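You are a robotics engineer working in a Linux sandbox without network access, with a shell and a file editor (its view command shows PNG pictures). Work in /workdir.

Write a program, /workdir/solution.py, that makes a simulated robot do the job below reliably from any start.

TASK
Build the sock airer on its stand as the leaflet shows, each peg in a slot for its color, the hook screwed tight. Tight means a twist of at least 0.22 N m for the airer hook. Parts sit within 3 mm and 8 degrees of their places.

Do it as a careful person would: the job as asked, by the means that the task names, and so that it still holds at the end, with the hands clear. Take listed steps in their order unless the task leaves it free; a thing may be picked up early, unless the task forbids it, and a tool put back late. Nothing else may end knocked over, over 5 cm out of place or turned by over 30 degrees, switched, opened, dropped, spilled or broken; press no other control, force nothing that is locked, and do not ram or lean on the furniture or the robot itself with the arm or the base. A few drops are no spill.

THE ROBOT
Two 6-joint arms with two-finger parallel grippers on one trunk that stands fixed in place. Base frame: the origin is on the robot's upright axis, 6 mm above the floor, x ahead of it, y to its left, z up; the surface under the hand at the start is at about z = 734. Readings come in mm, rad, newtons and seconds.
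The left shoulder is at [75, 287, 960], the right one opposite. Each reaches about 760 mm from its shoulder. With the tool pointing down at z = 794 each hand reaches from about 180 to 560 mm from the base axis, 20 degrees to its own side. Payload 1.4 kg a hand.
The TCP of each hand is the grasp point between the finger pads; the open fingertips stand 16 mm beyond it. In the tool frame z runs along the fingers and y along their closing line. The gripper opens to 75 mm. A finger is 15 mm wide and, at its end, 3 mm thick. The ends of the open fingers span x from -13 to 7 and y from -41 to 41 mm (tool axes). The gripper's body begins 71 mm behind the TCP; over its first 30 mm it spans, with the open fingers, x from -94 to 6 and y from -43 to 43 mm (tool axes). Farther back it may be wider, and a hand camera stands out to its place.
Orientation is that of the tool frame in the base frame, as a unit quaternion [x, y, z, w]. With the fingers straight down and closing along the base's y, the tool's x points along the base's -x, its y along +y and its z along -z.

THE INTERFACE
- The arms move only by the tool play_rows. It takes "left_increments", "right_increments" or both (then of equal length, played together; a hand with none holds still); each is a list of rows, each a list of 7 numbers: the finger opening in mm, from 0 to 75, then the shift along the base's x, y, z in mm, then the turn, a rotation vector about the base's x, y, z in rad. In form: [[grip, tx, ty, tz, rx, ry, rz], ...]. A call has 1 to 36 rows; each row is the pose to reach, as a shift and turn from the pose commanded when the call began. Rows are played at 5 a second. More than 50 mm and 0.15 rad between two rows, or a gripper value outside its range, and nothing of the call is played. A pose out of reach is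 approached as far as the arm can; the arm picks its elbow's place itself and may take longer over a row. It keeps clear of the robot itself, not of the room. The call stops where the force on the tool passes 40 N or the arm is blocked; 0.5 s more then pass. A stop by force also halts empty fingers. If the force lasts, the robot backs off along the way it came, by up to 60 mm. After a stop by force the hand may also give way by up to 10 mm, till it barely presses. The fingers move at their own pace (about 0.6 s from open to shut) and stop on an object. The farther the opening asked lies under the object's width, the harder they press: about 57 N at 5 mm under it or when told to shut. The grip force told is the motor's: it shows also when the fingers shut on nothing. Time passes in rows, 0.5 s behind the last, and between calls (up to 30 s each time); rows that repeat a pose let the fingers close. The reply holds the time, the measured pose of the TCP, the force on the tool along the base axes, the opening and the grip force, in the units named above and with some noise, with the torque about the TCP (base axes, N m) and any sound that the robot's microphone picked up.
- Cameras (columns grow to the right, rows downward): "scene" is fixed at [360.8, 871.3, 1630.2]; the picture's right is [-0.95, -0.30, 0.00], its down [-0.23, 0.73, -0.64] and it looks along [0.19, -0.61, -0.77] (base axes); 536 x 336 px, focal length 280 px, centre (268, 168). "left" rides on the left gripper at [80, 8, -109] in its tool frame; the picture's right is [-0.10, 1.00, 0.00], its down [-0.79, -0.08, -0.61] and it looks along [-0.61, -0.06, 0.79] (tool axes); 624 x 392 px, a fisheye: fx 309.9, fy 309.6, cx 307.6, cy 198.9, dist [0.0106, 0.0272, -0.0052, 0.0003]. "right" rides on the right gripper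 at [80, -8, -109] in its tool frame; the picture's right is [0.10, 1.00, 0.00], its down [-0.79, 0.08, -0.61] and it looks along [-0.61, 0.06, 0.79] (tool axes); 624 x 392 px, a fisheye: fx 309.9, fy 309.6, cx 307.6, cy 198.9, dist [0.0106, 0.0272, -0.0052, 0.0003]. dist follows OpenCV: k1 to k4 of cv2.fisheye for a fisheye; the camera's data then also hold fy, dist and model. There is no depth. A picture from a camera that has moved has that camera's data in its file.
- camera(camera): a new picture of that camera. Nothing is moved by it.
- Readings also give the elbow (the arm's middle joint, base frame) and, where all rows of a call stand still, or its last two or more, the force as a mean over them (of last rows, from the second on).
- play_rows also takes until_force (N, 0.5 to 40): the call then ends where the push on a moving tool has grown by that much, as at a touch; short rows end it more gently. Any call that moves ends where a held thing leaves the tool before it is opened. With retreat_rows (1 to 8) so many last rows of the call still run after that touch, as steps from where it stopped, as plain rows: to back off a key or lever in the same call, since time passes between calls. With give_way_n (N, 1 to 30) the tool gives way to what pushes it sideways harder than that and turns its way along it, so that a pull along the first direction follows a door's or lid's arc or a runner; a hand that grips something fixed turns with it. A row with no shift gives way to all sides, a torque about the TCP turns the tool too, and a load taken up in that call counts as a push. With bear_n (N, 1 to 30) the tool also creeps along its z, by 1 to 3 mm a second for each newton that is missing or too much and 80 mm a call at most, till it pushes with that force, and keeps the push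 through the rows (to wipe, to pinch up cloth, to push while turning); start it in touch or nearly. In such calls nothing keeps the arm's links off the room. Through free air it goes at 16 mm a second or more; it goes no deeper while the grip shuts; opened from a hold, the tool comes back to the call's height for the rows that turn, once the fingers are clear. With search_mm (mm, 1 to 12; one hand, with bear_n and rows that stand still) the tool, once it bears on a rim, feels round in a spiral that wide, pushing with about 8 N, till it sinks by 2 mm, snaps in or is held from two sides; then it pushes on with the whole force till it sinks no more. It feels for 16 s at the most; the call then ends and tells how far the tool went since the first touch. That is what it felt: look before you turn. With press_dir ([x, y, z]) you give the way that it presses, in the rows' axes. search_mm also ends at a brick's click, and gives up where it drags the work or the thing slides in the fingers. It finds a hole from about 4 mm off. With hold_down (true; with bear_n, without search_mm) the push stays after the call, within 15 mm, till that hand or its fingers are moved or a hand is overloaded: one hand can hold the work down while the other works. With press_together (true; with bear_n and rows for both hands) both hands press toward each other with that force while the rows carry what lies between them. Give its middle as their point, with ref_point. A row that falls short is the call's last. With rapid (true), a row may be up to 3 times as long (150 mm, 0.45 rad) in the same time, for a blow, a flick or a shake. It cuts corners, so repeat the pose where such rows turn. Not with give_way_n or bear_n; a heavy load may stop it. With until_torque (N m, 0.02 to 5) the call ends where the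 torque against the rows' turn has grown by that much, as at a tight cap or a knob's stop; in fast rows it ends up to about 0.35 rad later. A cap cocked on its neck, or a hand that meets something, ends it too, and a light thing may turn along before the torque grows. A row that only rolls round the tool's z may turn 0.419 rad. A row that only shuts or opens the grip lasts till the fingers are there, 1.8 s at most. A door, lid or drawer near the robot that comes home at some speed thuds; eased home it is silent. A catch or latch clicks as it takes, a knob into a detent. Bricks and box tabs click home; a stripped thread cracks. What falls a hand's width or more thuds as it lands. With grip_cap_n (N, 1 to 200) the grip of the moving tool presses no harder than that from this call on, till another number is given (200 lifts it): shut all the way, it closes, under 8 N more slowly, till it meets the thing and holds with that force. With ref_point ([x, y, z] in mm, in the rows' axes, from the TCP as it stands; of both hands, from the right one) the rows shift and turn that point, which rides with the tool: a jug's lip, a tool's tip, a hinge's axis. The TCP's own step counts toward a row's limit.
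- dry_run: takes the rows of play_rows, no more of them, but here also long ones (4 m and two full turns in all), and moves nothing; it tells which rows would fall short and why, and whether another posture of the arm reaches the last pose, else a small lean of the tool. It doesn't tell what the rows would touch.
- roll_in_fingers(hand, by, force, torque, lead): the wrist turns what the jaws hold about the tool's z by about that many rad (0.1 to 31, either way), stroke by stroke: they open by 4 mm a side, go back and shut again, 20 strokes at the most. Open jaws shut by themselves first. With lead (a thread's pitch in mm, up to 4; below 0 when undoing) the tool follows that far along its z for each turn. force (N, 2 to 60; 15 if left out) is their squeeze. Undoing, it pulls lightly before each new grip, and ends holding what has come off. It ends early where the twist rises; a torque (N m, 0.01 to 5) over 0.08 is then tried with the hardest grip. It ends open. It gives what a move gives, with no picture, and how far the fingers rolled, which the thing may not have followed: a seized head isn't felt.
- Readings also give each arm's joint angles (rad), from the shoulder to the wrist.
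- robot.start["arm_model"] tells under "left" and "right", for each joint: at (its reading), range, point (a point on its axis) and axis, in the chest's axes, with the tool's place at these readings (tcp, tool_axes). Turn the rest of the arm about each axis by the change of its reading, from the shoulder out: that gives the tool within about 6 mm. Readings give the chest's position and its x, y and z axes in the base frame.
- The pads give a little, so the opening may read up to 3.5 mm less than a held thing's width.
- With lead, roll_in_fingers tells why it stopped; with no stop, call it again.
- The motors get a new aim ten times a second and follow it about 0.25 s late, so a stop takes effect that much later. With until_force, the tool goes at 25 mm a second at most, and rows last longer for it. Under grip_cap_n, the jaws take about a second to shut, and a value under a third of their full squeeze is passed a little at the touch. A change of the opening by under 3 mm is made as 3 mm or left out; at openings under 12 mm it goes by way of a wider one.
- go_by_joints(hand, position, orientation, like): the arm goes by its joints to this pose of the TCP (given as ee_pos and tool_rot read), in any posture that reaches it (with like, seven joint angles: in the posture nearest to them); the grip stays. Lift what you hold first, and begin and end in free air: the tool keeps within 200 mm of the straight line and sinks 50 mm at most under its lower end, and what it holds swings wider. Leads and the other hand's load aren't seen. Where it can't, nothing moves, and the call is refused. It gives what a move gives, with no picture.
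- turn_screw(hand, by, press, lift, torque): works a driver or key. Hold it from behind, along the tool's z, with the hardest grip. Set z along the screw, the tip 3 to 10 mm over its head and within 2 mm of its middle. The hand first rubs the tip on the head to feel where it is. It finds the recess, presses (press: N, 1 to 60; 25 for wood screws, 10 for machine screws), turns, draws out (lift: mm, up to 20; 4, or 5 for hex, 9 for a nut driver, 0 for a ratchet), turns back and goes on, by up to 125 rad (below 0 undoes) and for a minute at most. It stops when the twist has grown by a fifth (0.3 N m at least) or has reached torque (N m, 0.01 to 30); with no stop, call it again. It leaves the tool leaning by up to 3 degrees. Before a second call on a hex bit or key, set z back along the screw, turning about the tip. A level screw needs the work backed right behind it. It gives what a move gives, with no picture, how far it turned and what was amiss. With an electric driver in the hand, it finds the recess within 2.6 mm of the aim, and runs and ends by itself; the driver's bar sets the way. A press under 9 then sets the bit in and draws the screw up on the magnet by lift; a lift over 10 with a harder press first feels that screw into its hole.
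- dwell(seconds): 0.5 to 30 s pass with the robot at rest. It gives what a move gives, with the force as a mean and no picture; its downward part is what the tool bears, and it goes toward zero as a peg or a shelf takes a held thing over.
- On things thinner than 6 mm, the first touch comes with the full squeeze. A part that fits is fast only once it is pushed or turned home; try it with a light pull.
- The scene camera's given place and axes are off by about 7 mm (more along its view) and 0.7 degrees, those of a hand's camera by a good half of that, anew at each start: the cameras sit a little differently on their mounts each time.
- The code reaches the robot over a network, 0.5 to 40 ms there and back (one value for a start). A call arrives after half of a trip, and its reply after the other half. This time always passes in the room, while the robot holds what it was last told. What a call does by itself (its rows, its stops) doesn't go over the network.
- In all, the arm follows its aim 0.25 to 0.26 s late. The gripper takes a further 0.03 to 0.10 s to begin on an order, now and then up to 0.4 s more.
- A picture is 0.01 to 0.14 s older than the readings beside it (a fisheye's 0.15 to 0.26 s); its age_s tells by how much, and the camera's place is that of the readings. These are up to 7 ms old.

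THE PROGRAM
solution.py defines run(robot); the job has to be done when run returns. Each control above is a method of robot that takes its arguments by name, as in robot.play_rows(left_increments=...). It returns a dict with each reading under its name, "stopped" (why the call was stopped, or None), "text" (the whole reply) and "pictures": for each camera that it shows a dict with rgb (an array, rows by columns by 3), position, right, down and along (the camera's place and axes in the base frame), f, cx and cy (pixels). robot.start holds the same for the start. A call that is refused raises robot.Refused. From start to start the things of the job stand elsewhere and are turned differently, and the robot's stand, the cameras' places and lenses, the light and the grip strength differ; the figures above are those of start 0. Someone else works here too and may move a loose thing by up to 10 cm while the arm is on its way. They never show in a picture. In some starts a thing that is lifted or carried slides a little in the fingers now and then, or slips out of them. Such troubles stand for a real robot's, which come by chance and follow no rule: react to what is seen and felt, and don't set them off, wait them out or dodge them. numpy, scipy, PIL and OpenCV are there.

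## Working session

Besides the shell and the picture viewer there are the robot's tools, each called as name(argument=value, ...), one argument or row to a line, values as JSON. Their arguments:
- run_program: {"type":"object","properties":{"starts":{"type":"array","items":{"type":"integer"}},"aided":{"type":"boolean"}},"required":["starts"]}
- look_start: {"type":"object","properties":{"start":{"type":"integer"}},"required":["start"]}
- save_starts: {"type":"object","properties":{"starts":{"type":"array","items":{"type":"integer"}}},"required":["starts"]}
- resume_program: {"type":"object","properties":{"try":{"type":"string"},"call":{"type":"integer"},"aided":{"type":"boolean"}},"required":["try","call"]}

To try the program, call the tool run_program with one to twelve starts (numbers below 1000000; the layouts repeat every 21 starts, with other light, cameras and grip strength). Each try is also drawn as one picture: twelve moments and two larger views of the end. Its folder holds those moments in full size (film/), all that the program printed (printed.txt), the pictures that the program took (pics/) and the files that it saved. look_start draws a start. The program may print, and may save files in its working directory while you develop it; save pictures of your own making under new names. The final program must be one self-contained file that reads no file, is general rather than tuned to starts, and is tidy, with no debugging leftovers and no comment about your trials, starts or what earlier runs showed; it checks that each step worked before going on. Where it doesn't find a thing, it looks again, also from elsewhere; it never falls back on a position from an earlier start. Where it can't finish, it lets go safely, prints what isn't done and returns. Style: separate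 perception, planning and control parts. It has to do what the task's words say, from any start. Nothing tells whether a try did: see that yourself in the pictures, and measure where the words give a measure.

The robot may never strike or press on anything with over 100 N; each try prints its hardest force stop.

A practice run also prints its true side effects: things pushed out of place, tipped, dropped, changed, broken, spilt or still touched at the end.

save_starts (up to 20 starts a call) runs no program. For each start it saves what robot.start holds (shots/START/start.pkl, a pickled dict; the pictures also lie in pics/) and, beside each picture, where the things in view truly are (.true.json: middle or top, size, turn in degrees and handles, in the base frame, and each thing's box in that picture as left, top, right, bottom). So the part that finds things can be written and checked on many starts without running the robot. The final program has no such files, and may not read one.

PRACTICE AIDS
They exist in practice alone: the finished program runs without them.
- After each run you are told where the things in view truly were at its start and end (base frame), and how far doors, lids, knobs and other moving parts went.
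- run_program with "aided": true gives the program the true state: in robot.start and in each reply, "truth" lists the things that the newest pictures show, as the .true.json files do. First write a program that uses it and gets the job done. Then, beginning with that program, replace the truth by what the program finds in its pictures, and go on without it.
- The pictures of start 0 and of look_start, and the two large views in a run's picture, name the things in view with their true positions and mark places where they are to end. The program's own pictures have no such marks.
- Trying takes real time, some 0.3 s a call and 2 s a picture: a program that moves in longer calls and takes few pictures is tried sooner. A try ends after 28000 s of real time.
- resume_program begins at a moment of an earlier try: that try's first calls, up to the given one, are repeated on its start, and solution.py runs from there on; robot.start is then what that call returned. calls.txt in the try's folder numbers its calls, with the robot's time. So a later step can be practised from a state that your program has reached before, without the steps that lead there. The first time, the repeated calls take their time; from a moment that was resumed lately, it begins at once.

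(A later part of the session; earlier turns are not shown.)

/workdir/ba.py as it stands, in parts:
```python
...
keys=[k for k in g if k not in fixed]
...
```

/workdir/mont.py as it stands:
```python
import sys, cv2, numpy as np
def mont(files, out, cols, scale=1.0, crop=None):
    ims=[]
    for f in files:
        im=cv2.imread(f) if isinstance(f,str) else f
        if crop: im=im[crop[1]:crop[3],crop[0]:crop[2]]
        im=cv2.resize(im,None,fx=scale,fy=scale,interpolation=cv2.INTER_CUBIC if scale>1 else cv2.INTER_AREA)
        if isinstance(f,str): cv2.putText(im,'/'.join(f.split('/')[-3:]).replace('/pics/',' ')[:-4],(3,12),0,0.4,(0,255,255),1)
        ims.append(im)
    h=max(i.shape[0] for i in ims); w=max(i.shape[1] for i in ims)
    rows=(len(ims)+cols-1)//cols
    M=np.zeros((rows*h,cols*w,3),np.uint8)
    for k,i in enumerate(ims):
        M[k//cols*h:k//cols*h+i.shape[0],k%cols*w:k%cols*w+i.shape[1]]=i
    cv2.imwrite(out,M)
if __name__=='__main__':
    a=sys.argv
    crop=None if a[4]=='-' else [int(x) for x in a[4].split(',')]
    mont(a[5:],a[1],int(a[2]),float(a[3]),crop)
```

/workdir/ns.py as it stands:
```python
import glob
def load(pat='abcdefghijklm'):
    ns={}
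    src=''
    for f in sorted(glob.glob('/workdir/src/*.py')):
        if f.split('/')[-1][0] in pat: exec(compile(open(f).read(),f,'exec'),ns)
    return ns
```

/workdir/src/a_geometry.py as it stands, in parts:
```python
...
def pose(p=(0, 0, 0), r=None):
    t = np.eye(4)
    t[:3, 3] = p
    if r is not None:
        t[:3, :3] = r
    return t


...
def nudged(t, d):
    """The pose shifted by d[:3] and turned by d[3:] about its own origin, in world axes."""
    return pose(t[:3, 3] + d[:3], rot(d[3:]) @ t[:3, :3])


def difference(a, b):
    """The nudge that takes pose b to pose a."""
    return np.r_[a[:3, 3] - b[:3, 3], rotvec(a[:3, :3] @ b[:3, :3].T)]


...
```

```bash
cd /workdir && cat ba.py kinfit2.py meas.py solution.py; cat runs/006_start0/calls.txt | head -20; python3 -c "
import pickle
s=pickle.load(open('shots/0/start.pkl','rb'))
print(s.keys()); print(s['arm_model']); print(s['text'][:3000])
"; cat shots/0/pics/*left.true.json | head -60
```

```text
import pickle,cv2,sys,numpy as np,time
import ns,geo,lib0
N=ns.load();globals().update({k:v for k,v in N.items() if not k.startswith('_')})
N['GAMMA']=float(sys.argv[1]);np.set_printoptions(precision=2,suppress=True,linewidth=200)
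s,pics=pickle.load(open('cal0.pkl','rb'))
pics=pics[:35]+pics[40:75]
def gmask(h):
    st=np.array([p['rgb'].max(2) for p in pics if p['h']==h])
    m=(np.percentile(st,92,axis=0)<115).astype(np.uint8)
    m[345:,130:500]=1
    m=cv2.morphologyEx(m,cv2.MORPH_CLOSE,np.ones((15,15),np.uint8))
    return cv2.dilate(m,np.ones((7,7),np.uint8))==0
free={h:gmask(h) for h in('left','right')}
PI=[Picture(p,free[p['h']]) for p in pics]
read=[pose(p['position'],Rotation.from_matrix(np.array([p['right'],p['down'],p['along']]).T).as_matrix()) for p in pics]
g=dict(geo.G0);g.update(s1=60,s2=115,sl=18,ps=147,pH=14,pT=26,tL=170,tW=84,qy=50,qH=72)
objs=[('bar',584,619,-18),('bar',648,400,9),('bar',593,510,5),('spine',574,265,-25),('cover',648,19,-120),('stand',583,106,84),('rack',467.5,-205,-96)]
O=[flat_pose((x,y,734),a*DEG) for _,x,y,a in objs]
cams=[r.copy() for r in read]
fixed={'pin','stud','tp','bL'}
import os
if os.path.exists('ba.pkl') and len(sys.argv)>1: g,O,cams=pickle.load(open('ba.pkl','rb'))[:3];sched=[5,3,2]
else: sched=[12,8,6,4,3,3,2]
keys=[k for k in g if k not in fixed]
def bodies(sh): return [(sh[o[0]],t,1.) for o,t in zip(objs,O)]
def coarse(i,B):
    # search small camera rotations by colour-class agreement of predicted edges
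    P=PI[i];E=[P.predict_edges(cams[i],b,B) for b in B]
    uv=np.vstack([e.pixel for e in E]);n=np.vstack([e.normal for e in E]);c=np.vstack([e.contrast for e in E])
    r=P.lens.rays(uv)[::2];n=n[::2];c=c[::2];best=(-1,None);F=cv2.GaussianBlur(P.features,(0,0),1.5)
    gr=np.arange(-6,6.1,.6)*DEG
    for a in gr:
      for b in gr:
        for w in(-3*DEG,0,3*DEG):
          u=P.lens.project(r@rot([a,b,w]))
          d=P.sample(F,np.stack([u-3*n,u+3*n],1));sc=np.clip(((d[:,1]-d[:,0])*c).sum(1)/(c*c).sum(1),-.3,.7)@P.is_free(u)
          if sc>best[0]: best=(sc,[a,b,w])
    cams[i]=cams[i]@pose(r=rot(best[1]))
if len(sched)>3:
    B=bodies(geo.shapes(g,N))
    for i in range(len(pics)): coarse(i,B)
lensp=np.zeros(8)
for rnd,reach in enumerate(sched):
    sh=geo.shapes(g,N);B=bodies(sh);t0=time.time()
    M=[[P.find_edges(P.predict_edges(c,b,B),reach) for b in B] for P,c in zip(PI,cams)]
    dS={}
    for k in keys:
        g2=dict(g);g2[k]+=1e-4;s2=geo.shapes(g2,N)
        dS[k]={n:(s2[n].edges[:,[0,1,2,12]]-sh[n].edges[:,[0,1,2,12]])/1e-4 if len(s2[n].edges)==len(sh[n].edges) else 0*sh[n].edges[:,:4] for n in sh}
    D={n:np.stack([dS[k][n] for k in keys],-1) for n in sh}
    nc=6*len(pics);no=3*len(O);n=nc+no+len(keys);dg=np.zeros(len(keys))
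    for it in range(5):
        H=np.zeros((n,n));b=np.zeros(n);allr=[];per=[]
        for i,(P,c) in enumerate(zip(PI,cams)):
            rr=[]
            for j,e in enumerate(M[i]):
                if not len(e.index): continue
                nm=objs[j][0];Dj=D[nm][e.index];E=sh[nm].edges[e.index]
                pw=apply(O[j],E[:,:3]+Dj[:,:3]@dg);pc=apply(inv(c),pw)
                k=e.rounding/np.maximum(E[:,12],1e-6)
                r=((e.pixel-P.lens.project(pc))*e.normal).sum(1)-e.rounding-k*(Dj[:,3]@dg)
                gw=np.einsum('ni,nij->nj',e.normal,P.lens.jacobian(pc))@c[:3,:3].T
                J=np.c_[-gw,-np.cross(pw-c[:3,3],gw),gw[:,:2],np.cross(pw-O[j][:3,3],gw)[:,2],np.einsum('nj,njk->nk',gw@O[j][:3,:3],Dj[:,:3])+k[:,None]*Dj[:,3]]
                sg=max(.4,reach/(2+it*1.5));w=1/(1+(r/sg)**2)**2/sg**2
                idx=np.r_[6*i:6*i+6,nc+3*j:nc+3*j+3,nc+no:n]
                H[np.ix_(idx,idx)]+=J.T@(J*w[:,None]);b[idx]+=J.T@(w*r);rr.append(r)
            rr=np.concatenate(rr);allr.append(rr);per.append((len(rr),round(float(np.median(np.abs(rr))),2)))
            w=1/np.array([15,15,15,.1,.1,.1])**2;H[6*i:6*i+6,6*i:6*i+6]+=np.diag(w);b[6*i:6*i+6]+=w*difference(read[i],c)
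        H[nc:nc+no,nc:nc+no]+=np.diag([.01,.01,100]*len(O))
        for j in(0,3): H[nc+3*j,nc+3*j]+=1e3*(j==0);H[nc+3*j+1,nc+3*j+1]+=1e3*(j==0);H[nc+3*j+2,nc+3*j+2]+=0
        H[nc+no:,nc+no:]+=np.eye(len(keys))*(1e4 if rnd==0 and len(sched)>3 else 2)
        d=np.linalg.solve(H,b)
        cams=[nudged(c,d[6*i:6*i+6]) for i,c in enumerate(cams)]
        O=[nudged(t,np.r_[d[nc+3*j:nc+3*j+2],0,0,0,d[nc+3*j+2]]) for j,t in enumerate(O)];dg+=d[nc+no:]
    for k,x in zip(keys,dg): g[k]+=x
    print(reach,np.median(np.abs(np.concatenate(allr))),len(np.concatenate(allr)),time.time()-t0)
print({k:round(float(v)*100/g['P'],2) for k,v in g.items()});print([(t[:2,3].round(1),round(yaw_of(t)/DEG,1)) for t in O])
C=np.linalg.inv(H)
pickle.dump((g,O,cams,[H[6*i:6*i+6,6*i:6*i+6] for i in range(len(pics))],per),open('ba.pkl','wb'))
ims=[]
for i in(2,8,13,29,37,42):
    im=cv2.resize(pics[i]['rgb'][:260,80:540,::-1],None,fx=1.7,fy=1.7,interpolation=cv2.INTER_CUBIC)
    for bd in bodies(geo.shapes(g,N)):
        for u in PI[i].predict_edges(cams[i],bd,B).pixel: cv2.circle(im,tuple(((u-[80,0]+.5)*1.7-.5).round().astype(int)),1,(255,0,255),-1)
    ims.append(im)
from mont import mont
mont(ims,'v/a.png',2,1)
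exec(open('kinfit.py').read().split("    def model(x,k,use)")[0]+"    DATA[h]=(A,I,M,Q,TA,D)" if not globals().setdefault('DATA',{}) else '')
for h,(A,I,M,Q,TA,D) in DATA.items():
    names=[];pri=[]
    def add(n,s): names.append(n);pri.append(s)
    for j in range(6): add(f'off{j}',.1)
    for k in range(6): add(f'mount{k}',5 if k<3 else .007)
    for j in range(6):
        for k in range(6): add(f'link{j}_{"xyzabc"[k]}',(30 if j==0 else 5) if k<3 else .02)
    for nm,sg in(('comp',.01),('dir',.005),('load',.005),('gain',.03),('sin',.02),('cos',.02),('sin2',.01),('cos2',.01)):
        for j in range(6): add(f'{nm}_{j}',sg)
    pri=np.array(pri)
    def model(x,k):
        q=Q[k];b=np.array([TA[k],D[k],np.tanh(TA[k]/.05),q-Q.mean(0),np.sin(q),np.cos(q),np.sin(2*q),np.cos(2*q)])
        q=q+x[:6]+(x[48:].reshape(-1,6)*b).sum(0)
        T=np.eye(4)
        for j in range(6):
            e=x[12+6*j:18+6*j];R=rot(e[3:])@rot(A.ax[j]*(q[j]-A.q0[j]))
            T=T@pose(A.pt[j]+e[:3]-R@A.pt[j],R)
        return T@pose(A.p0,A.R0)@M@pose(x[6:9],rot(x[9:12]))
    L=np.array([np.linalg.cholesky(np.linalg.inv(np.linalg.inv(Hs[i])*4+np.diag([.25]*3+[.001]*3)**2)).T for i in I])
    def raw(x): return np.array([difference(cams[i],model(x,k)) for k,i in enumerate(I)])
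    def res(x): return np.einsum('nij,nj->ni',L,raw(x)).ravel()
    x=np.zeros(len(pri))
    for it in range(3):
        r=res(x);J=np.array([(r-res(x+np.eye(len(x))[k]*pri[k]*1e-3))*1e3 for k in range(len(x))]).T
        y=r+J@(x/pri);x=np.linalg.solve(J.T@J+np.eye(len(x)),J.T@y)*pri
    print(h,'full rms',(raw(x)*[1,1,1,57.3,57.3,57.3]).std(0),res(x)@res(x))
    sel=list(range(15))
    def fit(sel):
        Js=J[:,sel];z=np.linalg.solve(Js.T@Js+np.eye(len(sel)),Js.T@y);e=y-Js@z;return e@e+z@z,z,e
    print(fit(sel)[0])
    for it in range(8):
        c=[(fit(sel+[k])[0],k) for k in range(len(x)) if k not in sel];c.sort();sel.append(c[0][1])
        v,z,e=fit(sel);print(names[sel[-1]],round(v),[(names[k],round(v)) for v,k in c[1:4]])
    print({names[k]:round(float(zz*pri[k]*(1 if pri[k]>1 else 57.3)),2) for k,zz in zip(sel,z)})
    if h=='right':
        x=np.zeros(len(pri));x[sel]=z*pri[sel]
        np.set_printoptions(precision=1)
        R=raw(x)
        for k,i in enumerate(I):
            if np.abs(R[k,:3]).max()>1: print(k,R[k]*[1,1,1,57,57,57],np.sqrt(np.diag(np.linalg.inv(Hs[i])))[:3]*10,pics[i]['age_s'],(Q[k]-Q[k-1])/DEG)
import pickle,cv2,sys,numpy as np
import ns,geo
N=ns.load();globals().update({k:v for k,v in N.items() if not k.startswith('_')})
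np.set_printoptions(precision=2,suppress=True,linewidth=200)
s,allp=pickle.load(open('cal0.pkl','rb'));pics=allp[:35]+allp[40:75]
g,O,cams,Hs,per=pickle.load(open('ba.pkl','rb'));S=g['P']/100
L=Lens(pics[0])
def rect(rgb,cam,o,u,v,U,V,k=6,S=S):
    a,b=np.meshgrid(np.arange(U[0],U[1],1/k),np.arange(V[1],V[0],-1/k))
    P=np.array(o)+S*(a[...,None]*np.array(u)+b[...,None]*np.array(v))
    uv=L.project(apply(inv(cam),P)).astype(np.float32)
    im=cv2.remap(np.ascontiguousarray(rgb[...,::-1]),uv,None,cv2.INTER_CUBIC)
    for x in range(int(np.ceil(U[0]/5))*5,int(U[1]),5):
        for y in range(int(np.ceil(V[0]/5))*5,int(V[1]),5):
            c=(int((x-U[0])*k),int((V[1]-y)*k))
            cv2.circle(im,c,2 if x%10==0 and y%10==0 else 0,(255,0,0) if x==0 or y==0 else (0,0,255),-1)
    return im
import sys,time; sys.path.insert(0,'/workdir')
from lib0 import *
import lib0
lib0.print=lambda *a,**k:None
def run(robot):
    b=Bot(robot);rng=np.random.default_rng(1);t0=time.time()
    CAM=np.array([80,0,-109.])
    for h,sg in(('left',1),('right',-1)):
        A=b.arm[h];o='right' if h=='left' else 'left'
        b.move(o,[300,-sg*420,980],Ry(-.3)@DOWN)
        b.move(h,[400,sg*280,950],Ry(-.3)@DOWN)
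        q=A.ik(*b.cmd[h])[0]
        n=0
        while n<34:
            tg=np.array([[560,90,780],[570,260,750],[590,450,740],[560,90,780],[460,-130,800]][rng.integers(5)] if h=='left' else [[460,-200,800],[540,40,780],[560,90,780]][rng.integers(3)],float)
            az=np.arctan2(tg[1]-sg*300,tg[0]-60)
            R=Rz(az)@Ry(-rng.uniform(-.1,.6))@Rx(rng.uniform(-.35,.35))@Rz(rng.uniform(-1.8,1.8))@DOWN
            d=R@np.array([-.42+rng.uniform(-.1,.1),rng.uniform(-.2,.2),.9]);d/=np.linalg.norm(d)
            c=tg-d*rng.uniform(190,330);p=c-R@CAM
            if p[2]<875 or c[2]<910 or (p+R@[-94,0,-71])[2]<900 or p[0]<330 or c[0]<260: continue
            qn,e=A.ik(p,R,q)
            if e>.1 or qn[2]<.55 or np.min(np.minimum(qn-A.rng[:,0],A.rng[:,1]-qn))<.12 or abs(qn[5]-q[5])>2.2: continue
            path=[A.fk(q+(qn-q)*t) for t in np.linspace(0,1,8)]
            if min(x[0][2] for x in path)<865: continue
            p0,R0=b.cmd[h];N=int(np.abs(qn-q).max()/.085)+2
            if N>33: continue
            rows=[]
            for t in np.linspace(0,1,N+1)[1:]:
                pp,RR=A.fk(q+(qn-q)*t);rows.append([75.,*map(float,pp-p0),*map(float,torv(RR@R0.T))])
            try: r=robot.play_rows(**{h+'_increments':rows+[rows[-1]]})
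            except robot.Refused as ex: print(ex);continue
            b.cmd[h]=(p,R);b.keep(r,('move',h));b.cam(h);n+=1;q=qn
            if 'reach' in r['text'] or r['stopped']: print(r['text'][-400:]); b.cmd[h]=b.pose(h);q=A.ik(*b.cmd[h],q)[0]
        b.move(h,[480,sg*330,900],Ry(-.3)@DOWN)
        b.move(h,[420,sg*450,820],Ry(-.1)@DOWN)
        for g in(75,50,28,14,0,75):
            b.move(h,g=g,hold=4);b.cam(h)
        print(time.time()-t0)
    h='left'
    b.move('right',[300,-420,980],Ry(-.3)@DOWN)
    b.move(h,[520,250,900],Ry(-.3)@DOWN)
    p=np.array([520,250,900.])
    for ax in range(3):
        for k in [1,2,3,4,5,6,8,10,14,18,17,16,15,14,12,10,8,6,4,2,0]:
            b.move(h,p+np.eye(3)[ax]*k)
    for k in range(4): b.keep(robot.dwell(seconds=1),('dwell',h))
    for k in range(6):
        b.move(h,p+[0,0,40],step=[30,10,4][k%3]);b.move(h,p,step=[30,10,4][k%3])
    print(time.time()-t0)
    b.save()
1 1.8 s play_rows
2 3.7 s play_rows
3 8.0 s play_rows
4 8.0 s camera
5 12.5 s play_rows
6 12.5 s camera
7 17.2 s play_rows
8 17.2 s camera
9 21.3 s play_rows
10 21.3 s camera
11 24.4 s play_rows
12 24.4 s camera
13 30.1 s play_rows
14 30.1 s camera
15 34.2 s play_rows
16 34.2 s camera
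17 38.5 s play_rows
18 38.5 s camera
19 41.0 s play_rows
20 41.0 s camera
dict_keys(['stopped', 'text', 'time_s', 'left_ee_pos', 'left_tool_rot', 'left_ft_force', 'left_ft_torque', 'left_finger_gap', 'left_finger_force', 'left_joint angles', 'left_elbow', 'right_ee_pos', 'right_tool_rot', 'right_ft_force', 'right_ft_torque', 'right_finger_gap', 'right_finger_force', 'right_joint angles', 'right_elbow', 'chest position', 'chest axes', 'pictures', 'arm_model'])
{'left': {'at': [0.70581, 0.17034, 0.0, 1.50098, 1.46538, 1.56329, 0.70267], 'range': [[-2.58309, 3.01942], [-1.53589, 2.05949], [0.0, 0.0], [0.03491, 3.05433], [-1.53589, 1.53589], [0.03491, 3.10669], [-2.05949, 2.05949]], 'point': [[60.0, 300.0, -40.9], [75.2, 287.0, 0.0], [75.2, 287.0, 0.0], [109.3, 258.0, 260.2], [299.4, 96.0, 295.3], [329.7, 70.1, 221.5], [299.6, 95.4, 186.0]], 'axis': [[0.0, 0.0, -1.0], [0.6487, 0.7611, 0.0], [0.0, 0.0, 0.0], [0.6487, 0.7611, 0.0], [0.6487, 0.7611, 0.0], [0.7611, -0.6487, 0.0048], [0.0012, 0.0088, 1.0]], 'slides': [False, False, False, False, False, False, False], 'tcp': [255.4, 94.4, 55.0], 'tool_axes': [[-1.0, 0.0031, 0.0011], [0.0031, 1.0, -0.0088], [-0.0012, -0.0088, -1.0]]}, 'right': {'at': [0.25307, 0.19513, 0.0, 1.5598, 1.36589, 1.56294, 0.25499], 'range': [[-2.58309, 3.01942], [-1.53589, 2.05949], [0.0, 0.0], [0.03491, 3.05433], [-1.53589, 1.53589], [0.03491, 3.10669], [-2.05949, 2.05949]], 'point': [[60.0, -300.0, -40.9], [79.4, -295.0, 0.0], [79.4, -295.0, 0.0], [128.9, -282.2, 259.0], [372.7, -219.1, 273.1], [412.5, -208.8, 200.0], [374.9, -218.3, 163.9]], 'axis': [[0.0, 0.0, 1.0], [-0.2504, 0.9681, 0.0], [0.0, 0.0, 0.0], [-0.2504, 0.9681, 0.0], [-0.2504, 0.9681, 0.0], [-0.9679, -0.2503, -0.0208], [0.0182, 0.0128, -0.9998]], 'slides': [False, False, False, False, False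, False, False], 'tcp': [333.3, -216.5, 32.1], 'tool_axes': [[-0.9998, 0.002, -0.0182], [0.0018, 0.9999, 0.0129], [0.0182, 0.0128, -0.9998]]}}
time_s: 0.0
left_ee_pos: [255.5, 94.4, 1015.2]
left_tool_rot: [0.002, 1.0, -0.004, -0.001]
left_ft_force: [-0.4, 1.2, -0.4]
left_ft_torque: [-0.02, -0.02, 0.01]
left_finger_gap: 75.2
left_finger_force: 0.1
left_joint angles: [0.705, 0.171, 0.0, 1.501, 1.466, 1.564, 0.703]
left_elbow: [108.9, 257.8, 1220.2]
right_ee_pos: [333.3, -216.4, 992.1]
right_tool_rot: [0.001, 1.0, 0.006, 0.009]
right_ft_force: [0.9, 0.2, -0.9]
right_ft_torque: [-0.01, 0.01, 0.02]
right_finger_gap: 75.2
right_finger_force: 0.2
right_joint angles: [0.253, 0.195, 0.0, 1.56, 1.367, 1.562, 0.255]
right_elbow: [129.0, -282.0, 1219.0]
chest position: [-0.1, -0.0, 960.0]
chest axes: [[1.0, 0.0, 0.0], [0.0, 1.0, 0.0], [0.0, 0.0, 1.0]]
{"time_s": 0.0, "things": [{"name": "airer spine", "centre": [574.0, 265.0, 758.0], "size": [334.0, 28.0, 47.0], "yaw": -25.0, "tilt": 0, "foot_top_z": [734.0, 781.0], "box": [369, 155, 478, 294]}, {"name": "cross bar", "centre": [584.0, 619.0, 740.0], "size": [268.0, 28.0, 12.0], "yaw": -18.0, "tilt": 0, "foot_top_z": [734.0, 746.0], "box": [525, 163, 604, 266]}, {"name": "cross bar", "centre": [648.0, 400.0, 740.0], "size": [268.0, 28.0, 12.0], "yaw": 9.0, "tilt": 0, "foot_top_z": [734.0, 746.0], "box": [469, 203, 489, 244]}, {"name": "cross bar", "centre": [593.0, 510.0, 740.0], "size": [268.0, 28.0, 12.0], "yaw": 5.0, "tilt": 0, "foot_top_z": [734.0, 746.0], "box": [503, 171, 550, 275]}, {"name": "cover strip", "centre": [648.0, 19.0, 739.0], "size": [227.0, 28.0, 10.0], "yaw": -120.0, "tilt": 0, "foot_top_z": [734.0, 744.0], "box": [235, 250, 342, 293]}, {"name": "red hanging peg", "centre": [539.0, -239.0, 777.0], "size": [22.0,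 16.0, 74.0], "yaw": -96.0, "tilt": 0, "foot_top_z": [740.0, 814.0], "box": [128, 261, 142, 273]}, {"name": "red hanging peg", "centre": [446.0, -176.0, 777.0], "size": [22.0, 16.0, 74.0], "yaw": -96.0, "tilt": 0, "foot_top_z": [740.0, 814.0], "box": [135, 220, 152, 233]}, {"name": "yellow hanging peg", "centre": [402.0, -117.0, 777.0], "size": [22.0, 16.0, 74.0], "yaw": -96.0, "tilt": 0, "foot_top_z": [740.0, 814.0], "box": [156, 171, 181, 208]}, {"name": "yellow hanging peg", "centre": [391.0, -224.0, 777.0], "size": [22.0, 16.0, 74.0], "yaw": -96.0, "tilt": 0, "foot_top_z": [740.0, 814.0], "box": [95, 173, 125, 207]}, {"name": "yellow hanging peg", "centre": [435.0, -282.0, 777.0], "size": [22.0, 16.0, 74.0], "yaw": -96.0, "tilt": 0, "foot_top_z": [740.0, 814.0], "box": [81, 218, 97, 231]}, {"name": "yellow hanging peg", "centre": [501.0, -127.0, 777.0], "size": [22.0, 16.0, 74.0], "yaw": -96.0, "tilt": 0, "foot_top_z": [740.0, 814.0]}, {"name": "yellow hanging peg", "centre": [490.0, -234.0, 777.0], "size": [22.0, 16.0, 74.0], "yaw": -96.0, "tilt": 0, "foot_top_z": [740.0, 814.0], "box": [118, 241, 134, 253]}, {"name": "yellow hanging peg", "centre": [533.0, -293.0, 777.0], "size": [22.0, 16.0, 74.0], "yaw": -96.0, "tilt": 0, "foot_top_z": [740.0, 814.0], "box": [105, 259, 120, 271]}, {"name": "blue hanging peg", "centre": [396.0, -170.0, 777.0], "size": [22.0, 16.0, 74.0], "yaw": -96.0, "tilt": 0, "foot_top_z": [740.0, 814.0], "box": [123, 172, 153, 208]}, {"name": "blue hanging peg", "centre": [385.0, -277.0, 777.0], "size": [22.0, 16.0, 74.0], "yaw": -96.0, "tilt": 0, "foot_top_z": [740.0, 814.0], "box": [69, 174, 99, 207]}, {"name": "blue hanging peg", "centre": [451.0, -122.0, 777.0], "size": [22.0, 16.0, 74.0], "yaw": -96.0, "tilt": 0, "foot_top_z": [740.0, 814.0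], "box": [165, 221, 181, 234]}]}
```

View /workdir/start0/pics/000_scene.png

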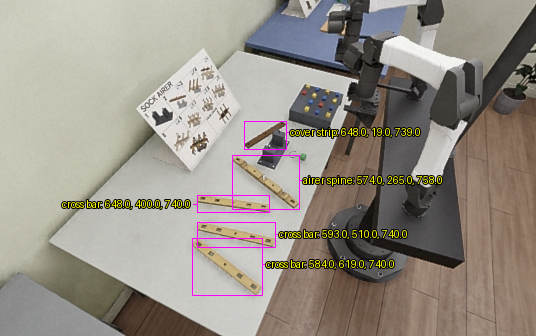

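View /workdir/v/b.png

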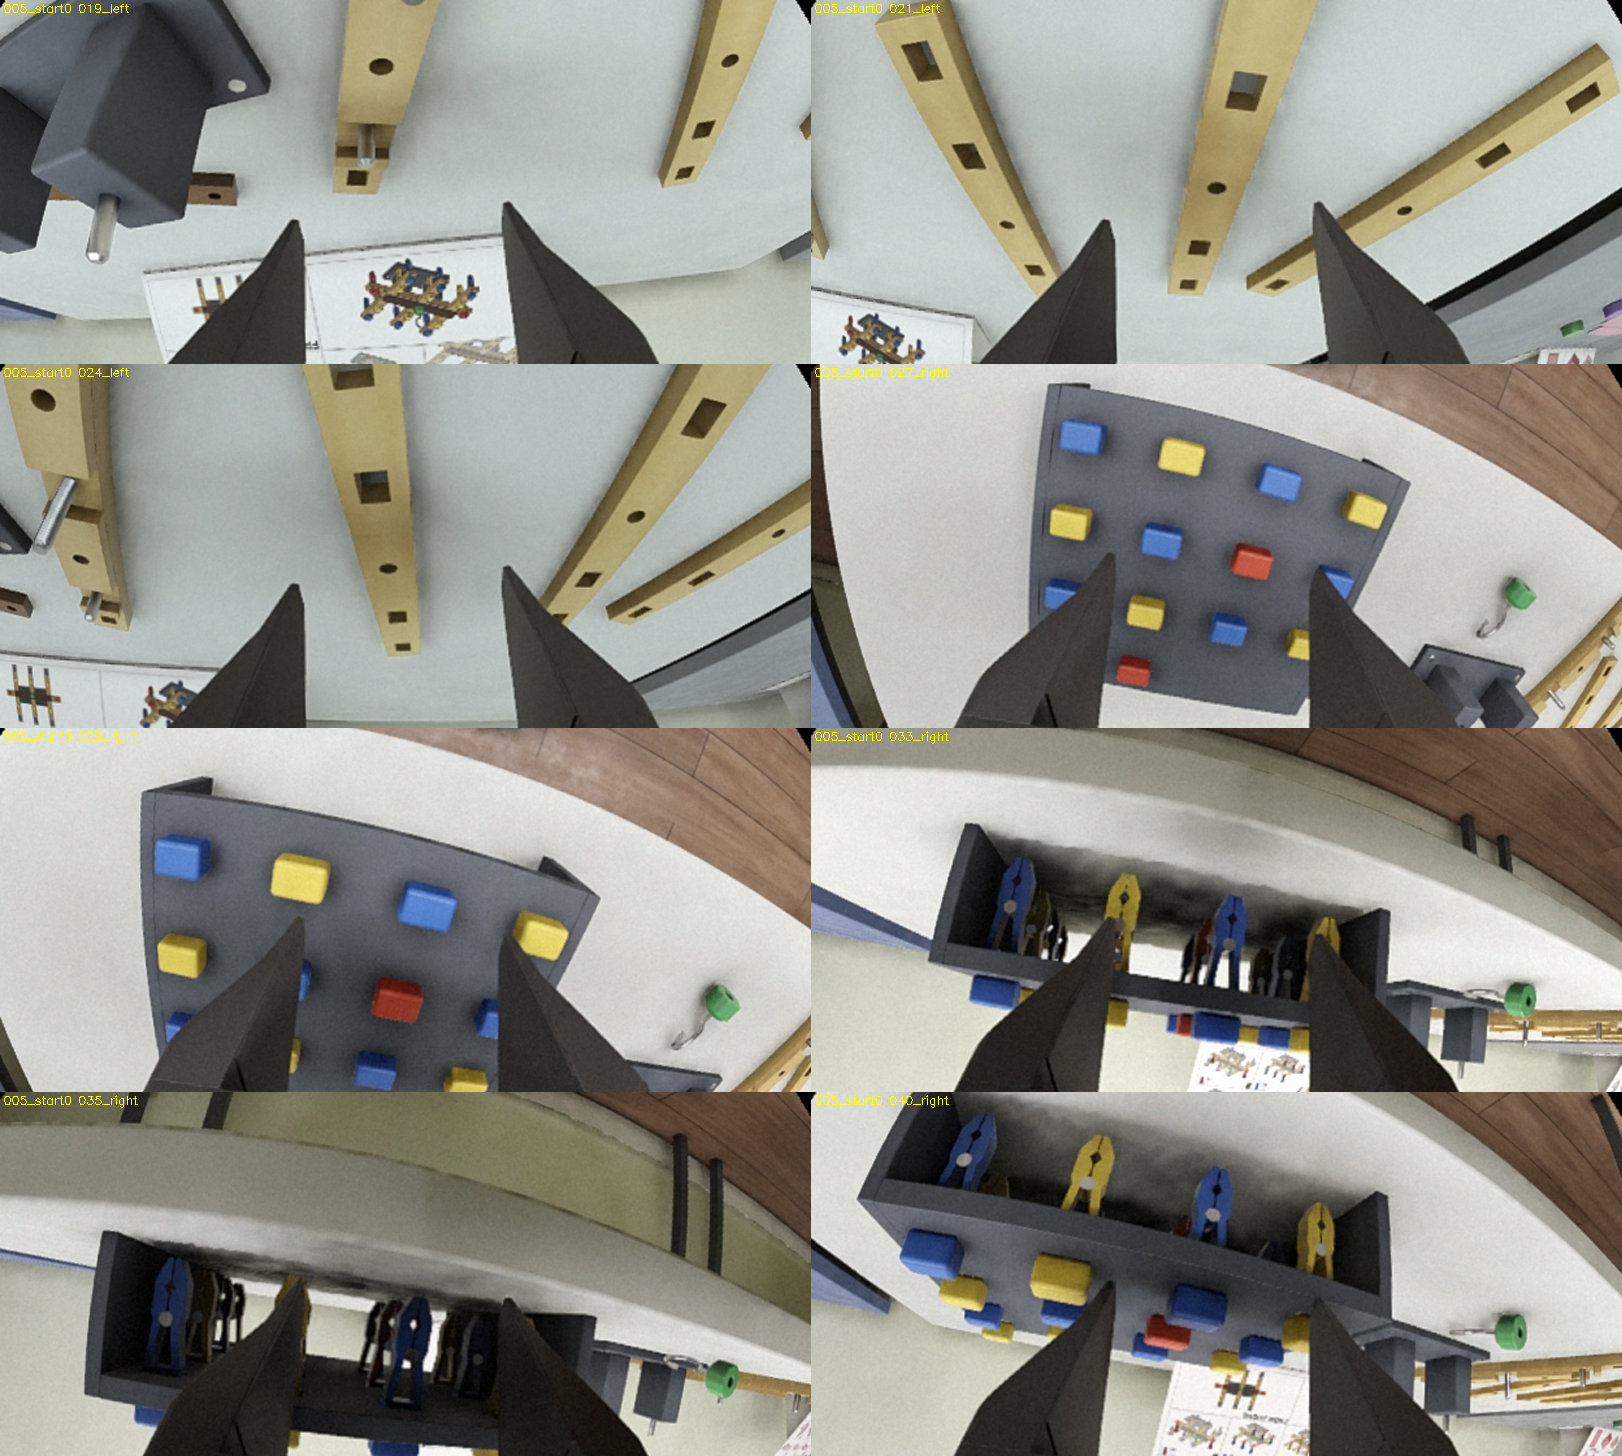

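```bash
cd /workdir && cat kinfit.py | head -40; ls shots/1/pics; python3 mont.py v/a.png 5 0.52 - $(for i in $(seq 0 20); do ls shots/$i/pics/*right.png; done) $(for i in 21 22 23 24; do ls shots/$i/pics/*left.png; done)
```

```text
import pickle,numpy as np,ns,lib0
N=ns.load();globals().update({k:v for k,v in N.items() if not k.startswith('_')})
from scipy.optimize import least_squares
np.set_printoptions(precision=2,suppress=True,linewidth=200)
s,pics=pickle.load(open('cal0.pkl','rb'));pics=pics[:35]+pics[40:75]
g,O,cams,Hs,per=pickle.load(open('ba.pkl','rb'))
read=[pose(p['position'],Rotation.from_matrix(np.array([p['right'],p['down'],p['along']]).T).as_matrix()) for p in pics]
# align BA frame to truth with object positions
tr=np.array([(584,619),(648,400),(593,510),(574,265),(648,19),(467.5,-205)]);es=np.array([O[k][:2,3] for k in(0,1,2,3,4,6)])
a=tr[:,0]+1j*tr[:,1];b=es[:,0]+1j*es[:,1];m=np.vdot(b-b.mean(),a-a.mean())/np.vdot(b-b.mean(),b-b.mean());t=a.mean()-m*b.mean()
print(abs(m),np.angle(m)/DEG,np.abs(m*b+t-a),'stand',m*(O[5][0,3]+1j*O[5][1,3])+t)
W=flat_pose((t.real,t.imag,0),np.angle(m))
cams=[W@pose((c[:3,3]-[0,0,734])*abs(m)+[0,0,734],c[:3,:3]) for c in cams]
for h in('left','right'):
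    A=lib0.Arm(s,h);I=[i for i,p in enumerate(pics) if p['h']==h]
    tools=[pose(pics[i]['read'][h+'_ee_pos'],Rotation.from_quat(pics[i]['read'][h+'_tool_rot']).as_matrix()) for i in I]
    Ms=[inv(t)@read[i] for t,i in zip(tools,I)]
    M=pose(np.mean([m[:3,3] for m in Ms],0),Rotation.from_matrix([m[:3,:3] for m in Ms]).mean().as_matrix())
    print(h,'mount',M[:3,3],np.std([difference(m,M)*[1,1,1,57,57,57] for m in Ms],0))
    Q=[];TA=[]
    for i in I:
        T=read[i]@inv(M);q,e=A.ik(T[:3,3],T[:3,:3],np.array(pics[i]['read'][h+'_joint angles'])[A.idx]);Q.append(q)
        p,R,J,P=A.fk(q,True);ax=J[3:].T
        pts=[(P[1]+P[2])/2,(P[2]+P[3])/2,P[3],P[4],p+R@[-35,0,-90]];ms=[1.4,1.0,.4,.4,.8];first=[1,2,2,3,5]
        TA.append([sum(m*9.81e-3*np.cross(x-P[j],-Z)@ax[j] for x,m,f in zip(pts,ms,first) if j<=f) for j in range(6)])
    Q=np.array(Q);TA=np.array(TA)
    D=np.sign(np.diff(Q,axis=0,prepend=Q[:1]))
    def model(x,k,use):
        dq=x[:6]+use[0]*x[12:18]*TA[k]+use[1]*x[18:24]*D[k]+use[2]*x[24:30]*np.tanh(TA[k]/.05)+use[3]*x[30:36]*(Q[k]-Q.mean(0))
        p,R=A.fk(Q[k]+dq)
        c=pose(p,R)@M@pose(x[6:9],rot(x[9:12]))
        return use[4] and nudged(pose(),x[36:42])@c or c if not use[4] else nudged(pose(),x[36:42])@c
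    def res(x,use): return np.array([difference(cams[i],model(x,k,use)) for k,i in enumerate(I)])
    sc=np.array([1,1,1,300,300,300]);pr=np.r_[[.1]*6,[8]*3,[.02]*3,[.1]*6,[.02]*6,[.02]*6,[.05]*6,[10]*3,[.02]*3]
    for use in([0,0,0,0,0],[1,0,0,0,0],[1,1,0,0,0],[1,0,1,0,0],[1,1,1,0,0],[1,1,1,1,0],[1,1,1,1,1]):
        r=least_squares(lambda x:np.r_[(res(x,use)*sc).ravel(),x/pr*.5],np.zeros(42),x_scale=pr,max_nfev=8)
        x=r.x;e=res(x,use)
        print(use,'rms',(e*[1,1,1,57.3,57.3,57.3]).std(0),'off',x[:6]/DEG,'mount',x[6:9],x[9:12]/DEG)
        for u,nm,sl in zip(use,('comp deg/Nm','dir','load','gain','base'),range(12,42,6)):
            if u and sum(use) in(1,3,5): print('      ',nm,x[sl:sl+6]/DEG if nm!='base' else np.r_[x[36:39],x[39:42]/DEG])
000_left.json
000_left.png
000_left.true.json
000_right.json
000_right.png
000_right.true.json
000_scene.json
000_scene.png
000_scene.true.json
```

View /workdir/v/a.png

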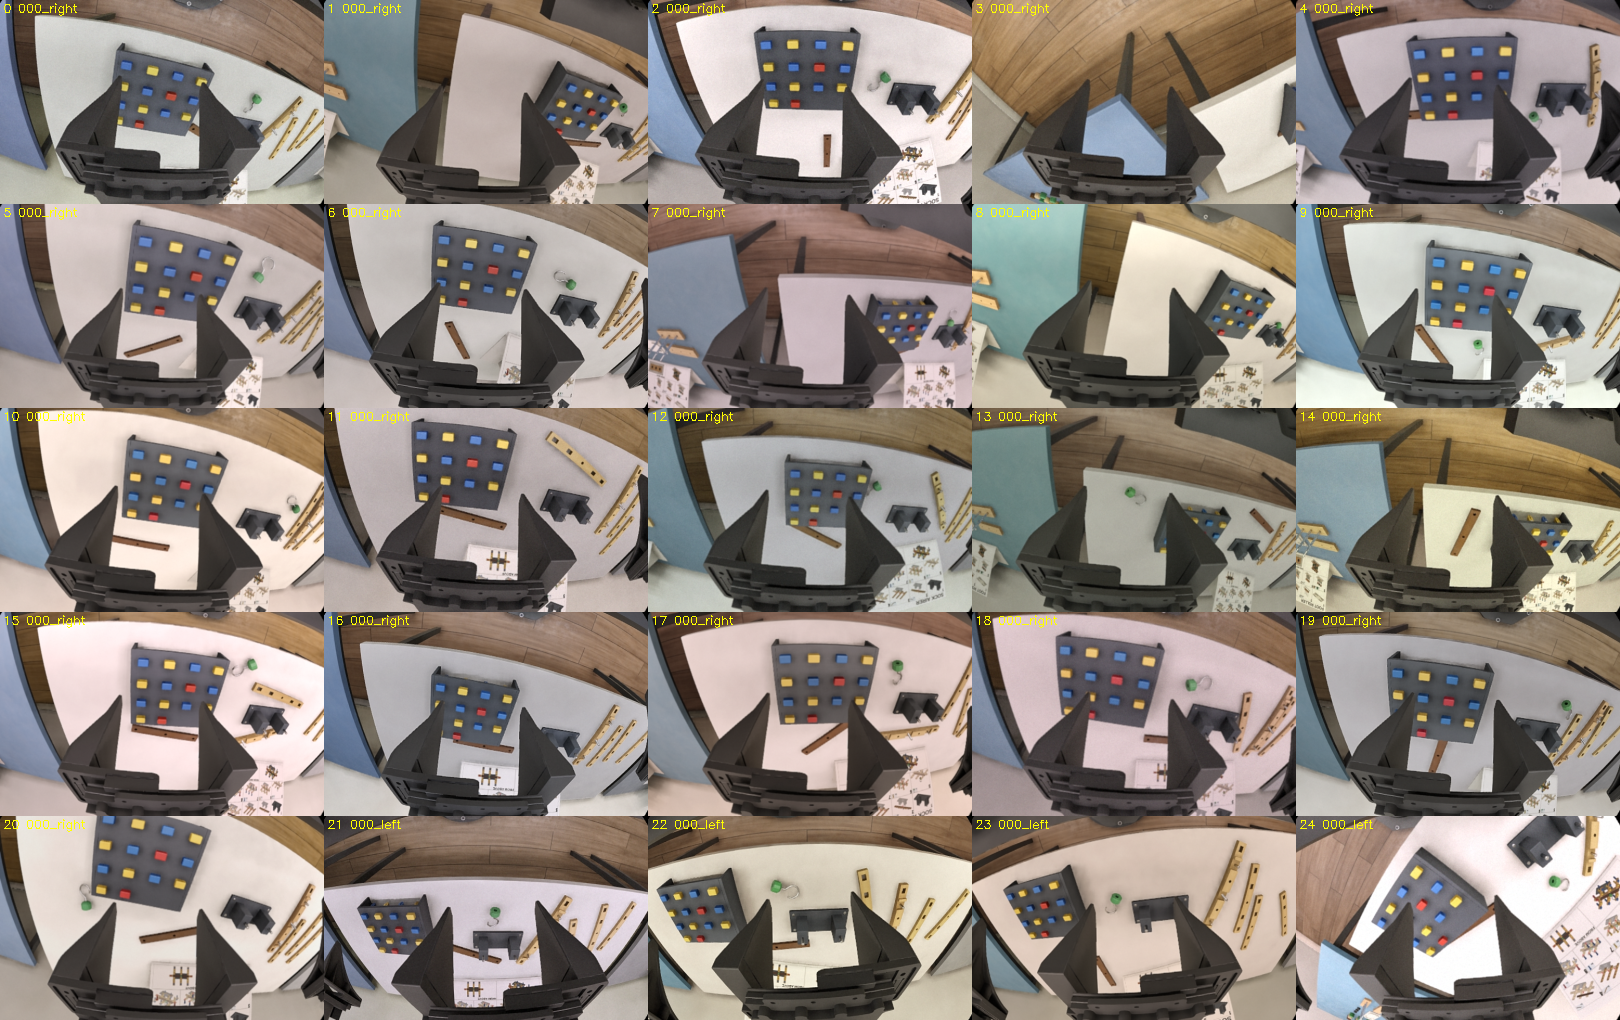

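```bash
cd /workdir && cat > src/c_arm.py <<'EOF'
# =============================================================================
# The arm: kinematics as read, and the errors that lie between reading and truth.
# =============================================================================

HANDS = ('left', 'right')
MOVING_JOINTS = [0, 1, 3, 4, 5, 6]
ELBOW_MIN = 0.33

# The error terms of one arm, and how large each may be before anything has been seen.
BASE, OFFSET, SAG, PLAY, BACKLASH, MOUNT, DRIFT = (slice(a, b) for a, b in (
    (0, 6), (6, 12), (12, 18), (18, 24), (24, 30), (30, 36), (36, 42)))
ERROR_SIGMA = np.r_[[10, 10, 10], np.array([1.0, 1.0, 1.0]) * DEG,
                    np.array([1.5, 2, 2, 2.5, 2.5, 2.5]) * DEG,
                    np.array([0, 0.12, 0.3, 0.5, 0.5, 0.3]) * DEG,
                    np.array([0, 0, 0, 0.1, 0.15, 0.1]) * DEG,
                    np.array([0.1, 0.04, 0.04, 0.05, 0.08, 0.08]) * DEG,
                    [3.5, 3.5, 3.5], np.array([0.4, 0.4, 0.4]) * DEG,
                    [0.7, 0.7, 0.7], np.array([0.13, 0.13, 0.13]) * DEG]


def turns(axis, angles):
    """Rotation matrices about one of the coordinate axes."""
    r = np.zeros(np.shape(angles) + (3, 3))
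    i, j = (axis + 1) % 3, (axis + 2) % 3
    r[..., axis, axis] = 1
    r[..., i, i] = r[..., j, j] = np.cos(angles)
    r[..., j, i] = np.sin(angles)
    r[..., i, j] = -r[..., j, i]
    return r


class Arm:
    """A swivel, three pitch joints in one plane, a wrist yaw and a roll. The right arm mirrors the left.

    Places in the arm's plane are complex numbers: reach + 1j * height.
    """

    def __init__(self, start, side):
        model = start['arm_model'][side]
        self.side = side
        self.sign = 1 if side == 'left' else -1
        mirror = np.array([1, self.sign, 1])
        self.mirror = np.outer(np.r_[mirror, 1], np.r_[mirror, 1])
        at, axes, points, limits = (np.array(model[k])[MOVING_JOINTS] for k in ('at', 'axis', 'point', 'range'))
        points = points + start['chest position']
        self.low, self.high = limits.T.copy()
        self.low[2] = ELBOW_MIN
        wrist = points[4] + axes[4] * ((points[5] - points[4]) @ axes[4])
        self.to_wrist = np.array(model['tool_axes']) @ (wrist - model['tcp'] - start['chest position']) * mirror
        self.foot = points[0] * (1, 1, 0)
        radial = np.array([math.cos(at[0]), -self.sign * math.sin(at[0]), 0])
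        chain = np.array([complex((p - self.foot) @ radial, p[2]) for p in (*points[1:4], wrist)])
        self.shoulder = chain[0]
        self.links = np.diff(chain) * np.exp(1j * np.cumsum(at[1:4]))
        self.errors = np.zeros(len(ERROR_SIGMA))
        self.camera_mount = None

    def chain(self, q):
        """Shoulder, elbow, fore wrist and wrist in the base frame."""
        links = self.links * np.exp(-1j * np.cumsum(q[..., 1:4], -1))
        places = self.shoulder + np.cumsum(np.concatenate([0 * links[..., :1], links], -1), -1)
        swivel = -self.sign * q[..., :1]
        return self.foot + np.stack([places.real * np.cos(swivel), places.real * np.sin(swivel), places.imag], -1)

    def fk(self, q):
        q = np.asarray(q, float)
        t = np.zeros(q.shape[:-1] + (4, 4))
        t[..., :3, :3] = (turns(2, -q[..., 0]) @ turns(1, q[..., 1:4].sum(-1) - math.pi)
                          @ turns(0, q[..., 4] - math.pi / 2) @ turns(2, q[..., 5]) @ DOWN)
        t[..., :3, 3] = self.chain(q)[..., 3, :] * (1, self.sign, 1) - t[..., :3, :3] @ self.to_wrist
        t[..., 3, 3] = 1
        return t * self.mirror

    def ik(self, t):
        """Joint angles for tool poses. Beyond reach the elbow's angle falls under its limit."""
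        t = t * self.mirror
        r = t[..., :3, :3]
        wrist = t[..., :3, 3] + r @ self.to_wrist - self.foot * (1, self.sign, 1)
        swivel = np.arctan2(wrist[..., 1], wrist[..., 0])
        r = turns(2, -swivel) @ r
        pitch = math.pi - np.arctan2(r[..., 0, 2], -r[..., 2, 2])
        lean = np.arcsin(np.clip(r[..., 1, 2], -1, 1))
        r = turns(0, -lean) @ turns(1, math.pi - pitch) @ r @ DOWN
        span = np.hypot(wrist[..., 0], wrist[..., 1]) + 1j * wrist[..., 2] - self.shoulder - self.links[2] * np.exp(-1j * pitch)
        a, b = np.abs(self.links[:2])
        cosine = (np.abs(span) ** 2 - a * a - b * b) / (2 * a * b)
        elbow = np.arccos(np.clip(cosine, -1, 1)) + np.angle(self.links[1] / self.links[0]) - np.maximum(cosine - 1, 0)
        shoulder = np.angle((self.links[0] + self.links[1] * np.exp(-1j * elbow)) / span)
        return np.stack([-swivel, shoulder, elbow, pitch - shoulder - elbow, lean + math.pi / 2,
                         np.arctan2(r[..., 1, 0], r[..., 0, 0])], -1)

    def loads(self, q):
        """Roughly what gravity loads each joint with, in N m."""
        shoulder, elbow, fore, wrist = np.moveaxis(self.chain(q), -2, 0)
        t = self.fk(q)
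        hand = t[..., :3, 3] + t[..., :3, :3] @ (-35, 0, -90)
        frame = turns(2, -self.sign * q[..., 0])
        yaw_axis = self.sign * (frame @ turns(1, q[..., 1:4].sum(-1) - math.pi))[..., 0]

        def moment(axis, point, masses):
            lever = sum(mass * (place - point) for mass, place in masses)
            return 9.81e-3 * (lever[..., 0] * axis[..., 1] - lever[..., 1] * axis[..., 0])

        masses = [(1.4, (shoulder + elbow) / 2), (1.0, (elbow + fore) / 2), (0.4, fore), (0.4, wrist), (0.8, hand)]
        return np.stack([0 * q[..., 0], moment(frame[..., 1], shoulder, masses), moment(frame[..., 1], elbow, masses[1:]),
                         moment(frame[..., 1], fore, masses[3:]), moment(yaw_axis, wrist, masses[4:]),
                         moment(-self.sign * t[..., :3, 2], wrist, masses[4:])], -1)

    def joint_errors(self, q, last_way, errors):
        loads = self.loads(q)
        return (errors[..., OFFSET] + errors[..., SAG] * loads + errors[..., PLAY] * np.tanh(loads / 0.05)
                - errors[..., BACKLASH] * last_way)

    def base_error(self, errors):
        centre = self.foot + Z * self.shoulder.imag
        return pose(centre + errors[BASE][:3], rot(errors[BASE][3:])) @ pose(-centre)

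    def true_tool(self, q, last_way=0, errors=None):
        """Where the tool truly is when the joints read q."""
        errors = self.errors if errors is None else errors
        q = np.asarray(q, float)
        t = self.base_error(errors) @ self.fk(q + self.joint_errors(q, last_way, errors))
        t[..., :3, 3] += errors[DRIFT][:3]
        t[..., :3, :3] = rot(errors[DRIFT][3:]) @ t[..., :3, :3]
        return t

    def readings_for(self, t, last_way=0):
        """What the joints read when the tool truly is at t."""
        t = np.array(t)
        t[..., :3, 3] -= self.errors[DRIFT][:3]
        t[..., :3, :3] = rot(-self.errors[DRIFT][3:]) @ t[..., :3, :3]
        true = self.ik(inv(self.base_error(self.errors)) @ t)
        return true - self.joint_errors(true - self.errors[OFFSET], last_way, self.errors)

    def slack(self, q):
        """How far the joints stay inside their ranges."""
        return np.minimum(q - self.low, self.high - q).min(-1)

    def mount(self, errors=None):
        """The camera's pose in the tool frame."""
        return nudged(self.camera_mount, (self.errors if errors is None else errors)[MOUNT])

    def joints_from(self, reply):
        """The joint readings, sharpened by the reading of the TCP."""
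        q = np.array(reply[self.side + '_joint angles'])[MOVING_JOINTS]
        places = self.fk(q + np.r_[np.zeros((1, 6)), 1e-4 * np.eye(6)])[:, :3, 3]
        jacobian = (places[1:] - places[0]).T * 1e4
        miss = reply[self.side + '_ee_pos'] - places[0]
        return q + jacobian.T @ np.linalg.solve(jacobian @ jacobian.T + 1e5 * np.eye(3), miss)
EOF
cat > t1.py <<'EOF'
import ns,pickle,numpy as np
N=ns.load('abc');globals().update({k:v for k,v in N.items() if not k.startswith('_')})
np.set_printoptions(precision=3,suppress=True,linewidth=200)
s,pics=pickle.load(open('cal0.pkl','rb'))
for h in HANDS:
    A=Arm(s,h);print(A.shoulder,A.links,A.to_wrist,A.foot)
    E=[];Ms=[]
    for p in pics:
        if p['h']!=h: continue
        r=p['read'];q=np.array(r[h+'_joint angles'])[MOVING_JOINTS]
        T=pose(r[h+'_ee_pos'],Rotation.from_quat(r[h+'_tool_rot']).as_matrix())
        E.append(np.r_[difference(A.fk(q),T)*[1,1,1,57,57,57],np.abs(A.ik(A.fk(q))-q).max()])
        c=pose(p['position'],Rotation.from_matrix(np.array([p['right'],p['down'],p['along']]).T).as_matrix())
        Ms.append([inv(A.fk(q))@c,inv(A.fk(A.joints_from(r)))@c])
    print(np.mean(E,0),np.std(E,0))
    for k in(0,1): print(np.std([difference(m[k],Ms[0][k])*[1,1,1,57,57,57] for m in Ms],0))
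    print(A.loads(q),p['position'],p['right'])
A=Arm(s,'left')
for z in(742,830,900):
  for roll,nm in((0,'roll0'),(90,'roll90'),(115,'roll115')):
    out=[]
    for pitch in(0,5,10,20,30,40,50):
        r=np.arange(300,800,2.);T=np.tile(np.eye(4),(len(r),1,1));T[:,:3,:3]=rot(-Y*pitch*DEG)@rot(Z*roll*DEG)@DOWN;T[:,:3,3]=np.c_[60+r,300+0*r,z+0*r]
        ok=A.slack(A.ik(T))>0;out.append((r[ok].max() if ok.any() else 0))
    print(z,nm,out)
EOF
python3 t1.py
```

```text
(20.00096998656606+960j) [  0.008+264.022j -59.988+244.981j  -0.006 +73.99j ] [ -44.056   -0.008 -166.375] [ 59.9 300.    0. ]
[-0.079 -0.018 -0.04  -0.012 -0.015  0.003  0.   ] [0.269 0.322 0.324 0.062 0.062 0.065 0.   ]
[0.243 0.245 0.248 0.063 0.072 0.051]
[0.144 0.152 0.148 0.049 0.058 0.036]
[-0.     9.901  4.77   0.073 -0.002 -0.   ] [ 328.2 -457.7  918.2] [-0.097  0.995 -0.011]
(20.033964289134644+960j) [ -0.061+263.998j -59.971+244.995j  -0.064 +73.939j] [ -43.984   -0.037 -166.327] [  59.9 -300.     0. ]
[-0.113 -0.072 -0.016 -0.01   0.015 -0.002  0.   ] [0.227 0.268 0.258 0.054 0.079 0.071 0.   ]
[0.182 0.205 0.236 0.061 0.071 0.044]
[0.122 0.118 0.151 0.053 0.055 0.041]
[-0.     9.941  4.763  0.071 -0.004 -0.   ] [ 328.2 -457.7  918.2] [-0.097  0.995 -0.011]
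742 roll0 [np.float64(490.0), np.float64(512.0), np.float64(532.0), np.float64(574.0), np.float64(616.0), np.float64(656.0), np.float64(690.0)]
742 roll90 [np.float64(532.0), np.float64(554.0), np.float64(574.0), np.float64(614.0), np.float64(652.0), np.float64(686.0), np.float64(714.0)]
742 roll115 [np.float64(552.0), np.float64(572.0), np.float64(592.0), np.float64(632.0), np.float64(670.0), np.float64(700.0), np.float64(724.0)]
830 roll0 [np.float64(478.0), np.float64(500.0), np.float64(520.0), np.float64(564.0), np.float64(606.0), np.float64(648.0), np.float64(688.0)]
830 roll90 [np.float64(520.0), np.float64(542.0), np.float64(564.0), np.float64(606.0), np.float64(648.0), np.float64(684.0), np.float64(716.0)]
830 roll115 [np.float64(540.0), np.float64(562.0), np.float64(582.0), np.float64(624.0), np.float64(664.0), np.float64(700.0), np.float64(730.0)]
900 roll0 [np.float64(452.0), np.float64(478.0), np.float64(498.0), np.float64(542.0), np.float64(588.0), np.float64(632.0), np.float64(674.0)]
900 roll90 [np.float64(494.0), np.float64(520.0), np.float64(544.0), np.float64(588.0), np.float64(632.0), np.float64(672.0), np.float64(708.0)]
900 roll115 [np.float64(514.0), np.float64(540.0), np.float64(564.0), np.float64(608.0), np.float64(650.0), np.float64(690.0), np.float64(724.0)]
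```

```bash
cd /workdir && cat > t2.py <<'EOF'
import pickle,cv2,numpy as np
from mont import mont
s,pics=pickle.load(open('cal0.pkl','rb'))
ims=[]
for i in(74,76,78,34):
    im=(255*(pics[i]['rgb'][...,::-1]/255.)**.6).astype(np.uint8)
    im=cv2.resize(im[130:392,80:540],None,fx=1.75,fy=1.75,interpolation=cv2.INTER_CUBIC)
    for u in range(100,540,50):
        for v in range(150,392,50): cv2.circle(im,(int((u-80+.5)*1.75),int((v-130+.5)*1.75)),2,(0,0,255),-1)
    ims.append(im);print(pics[i]['read'][pics[i]['h']+'_finger_gap'])
mont(ims,'v/a.png',2,1)
EOF
python3 t2.py
```

```text
75.2
28.0
0.0
75.2
```

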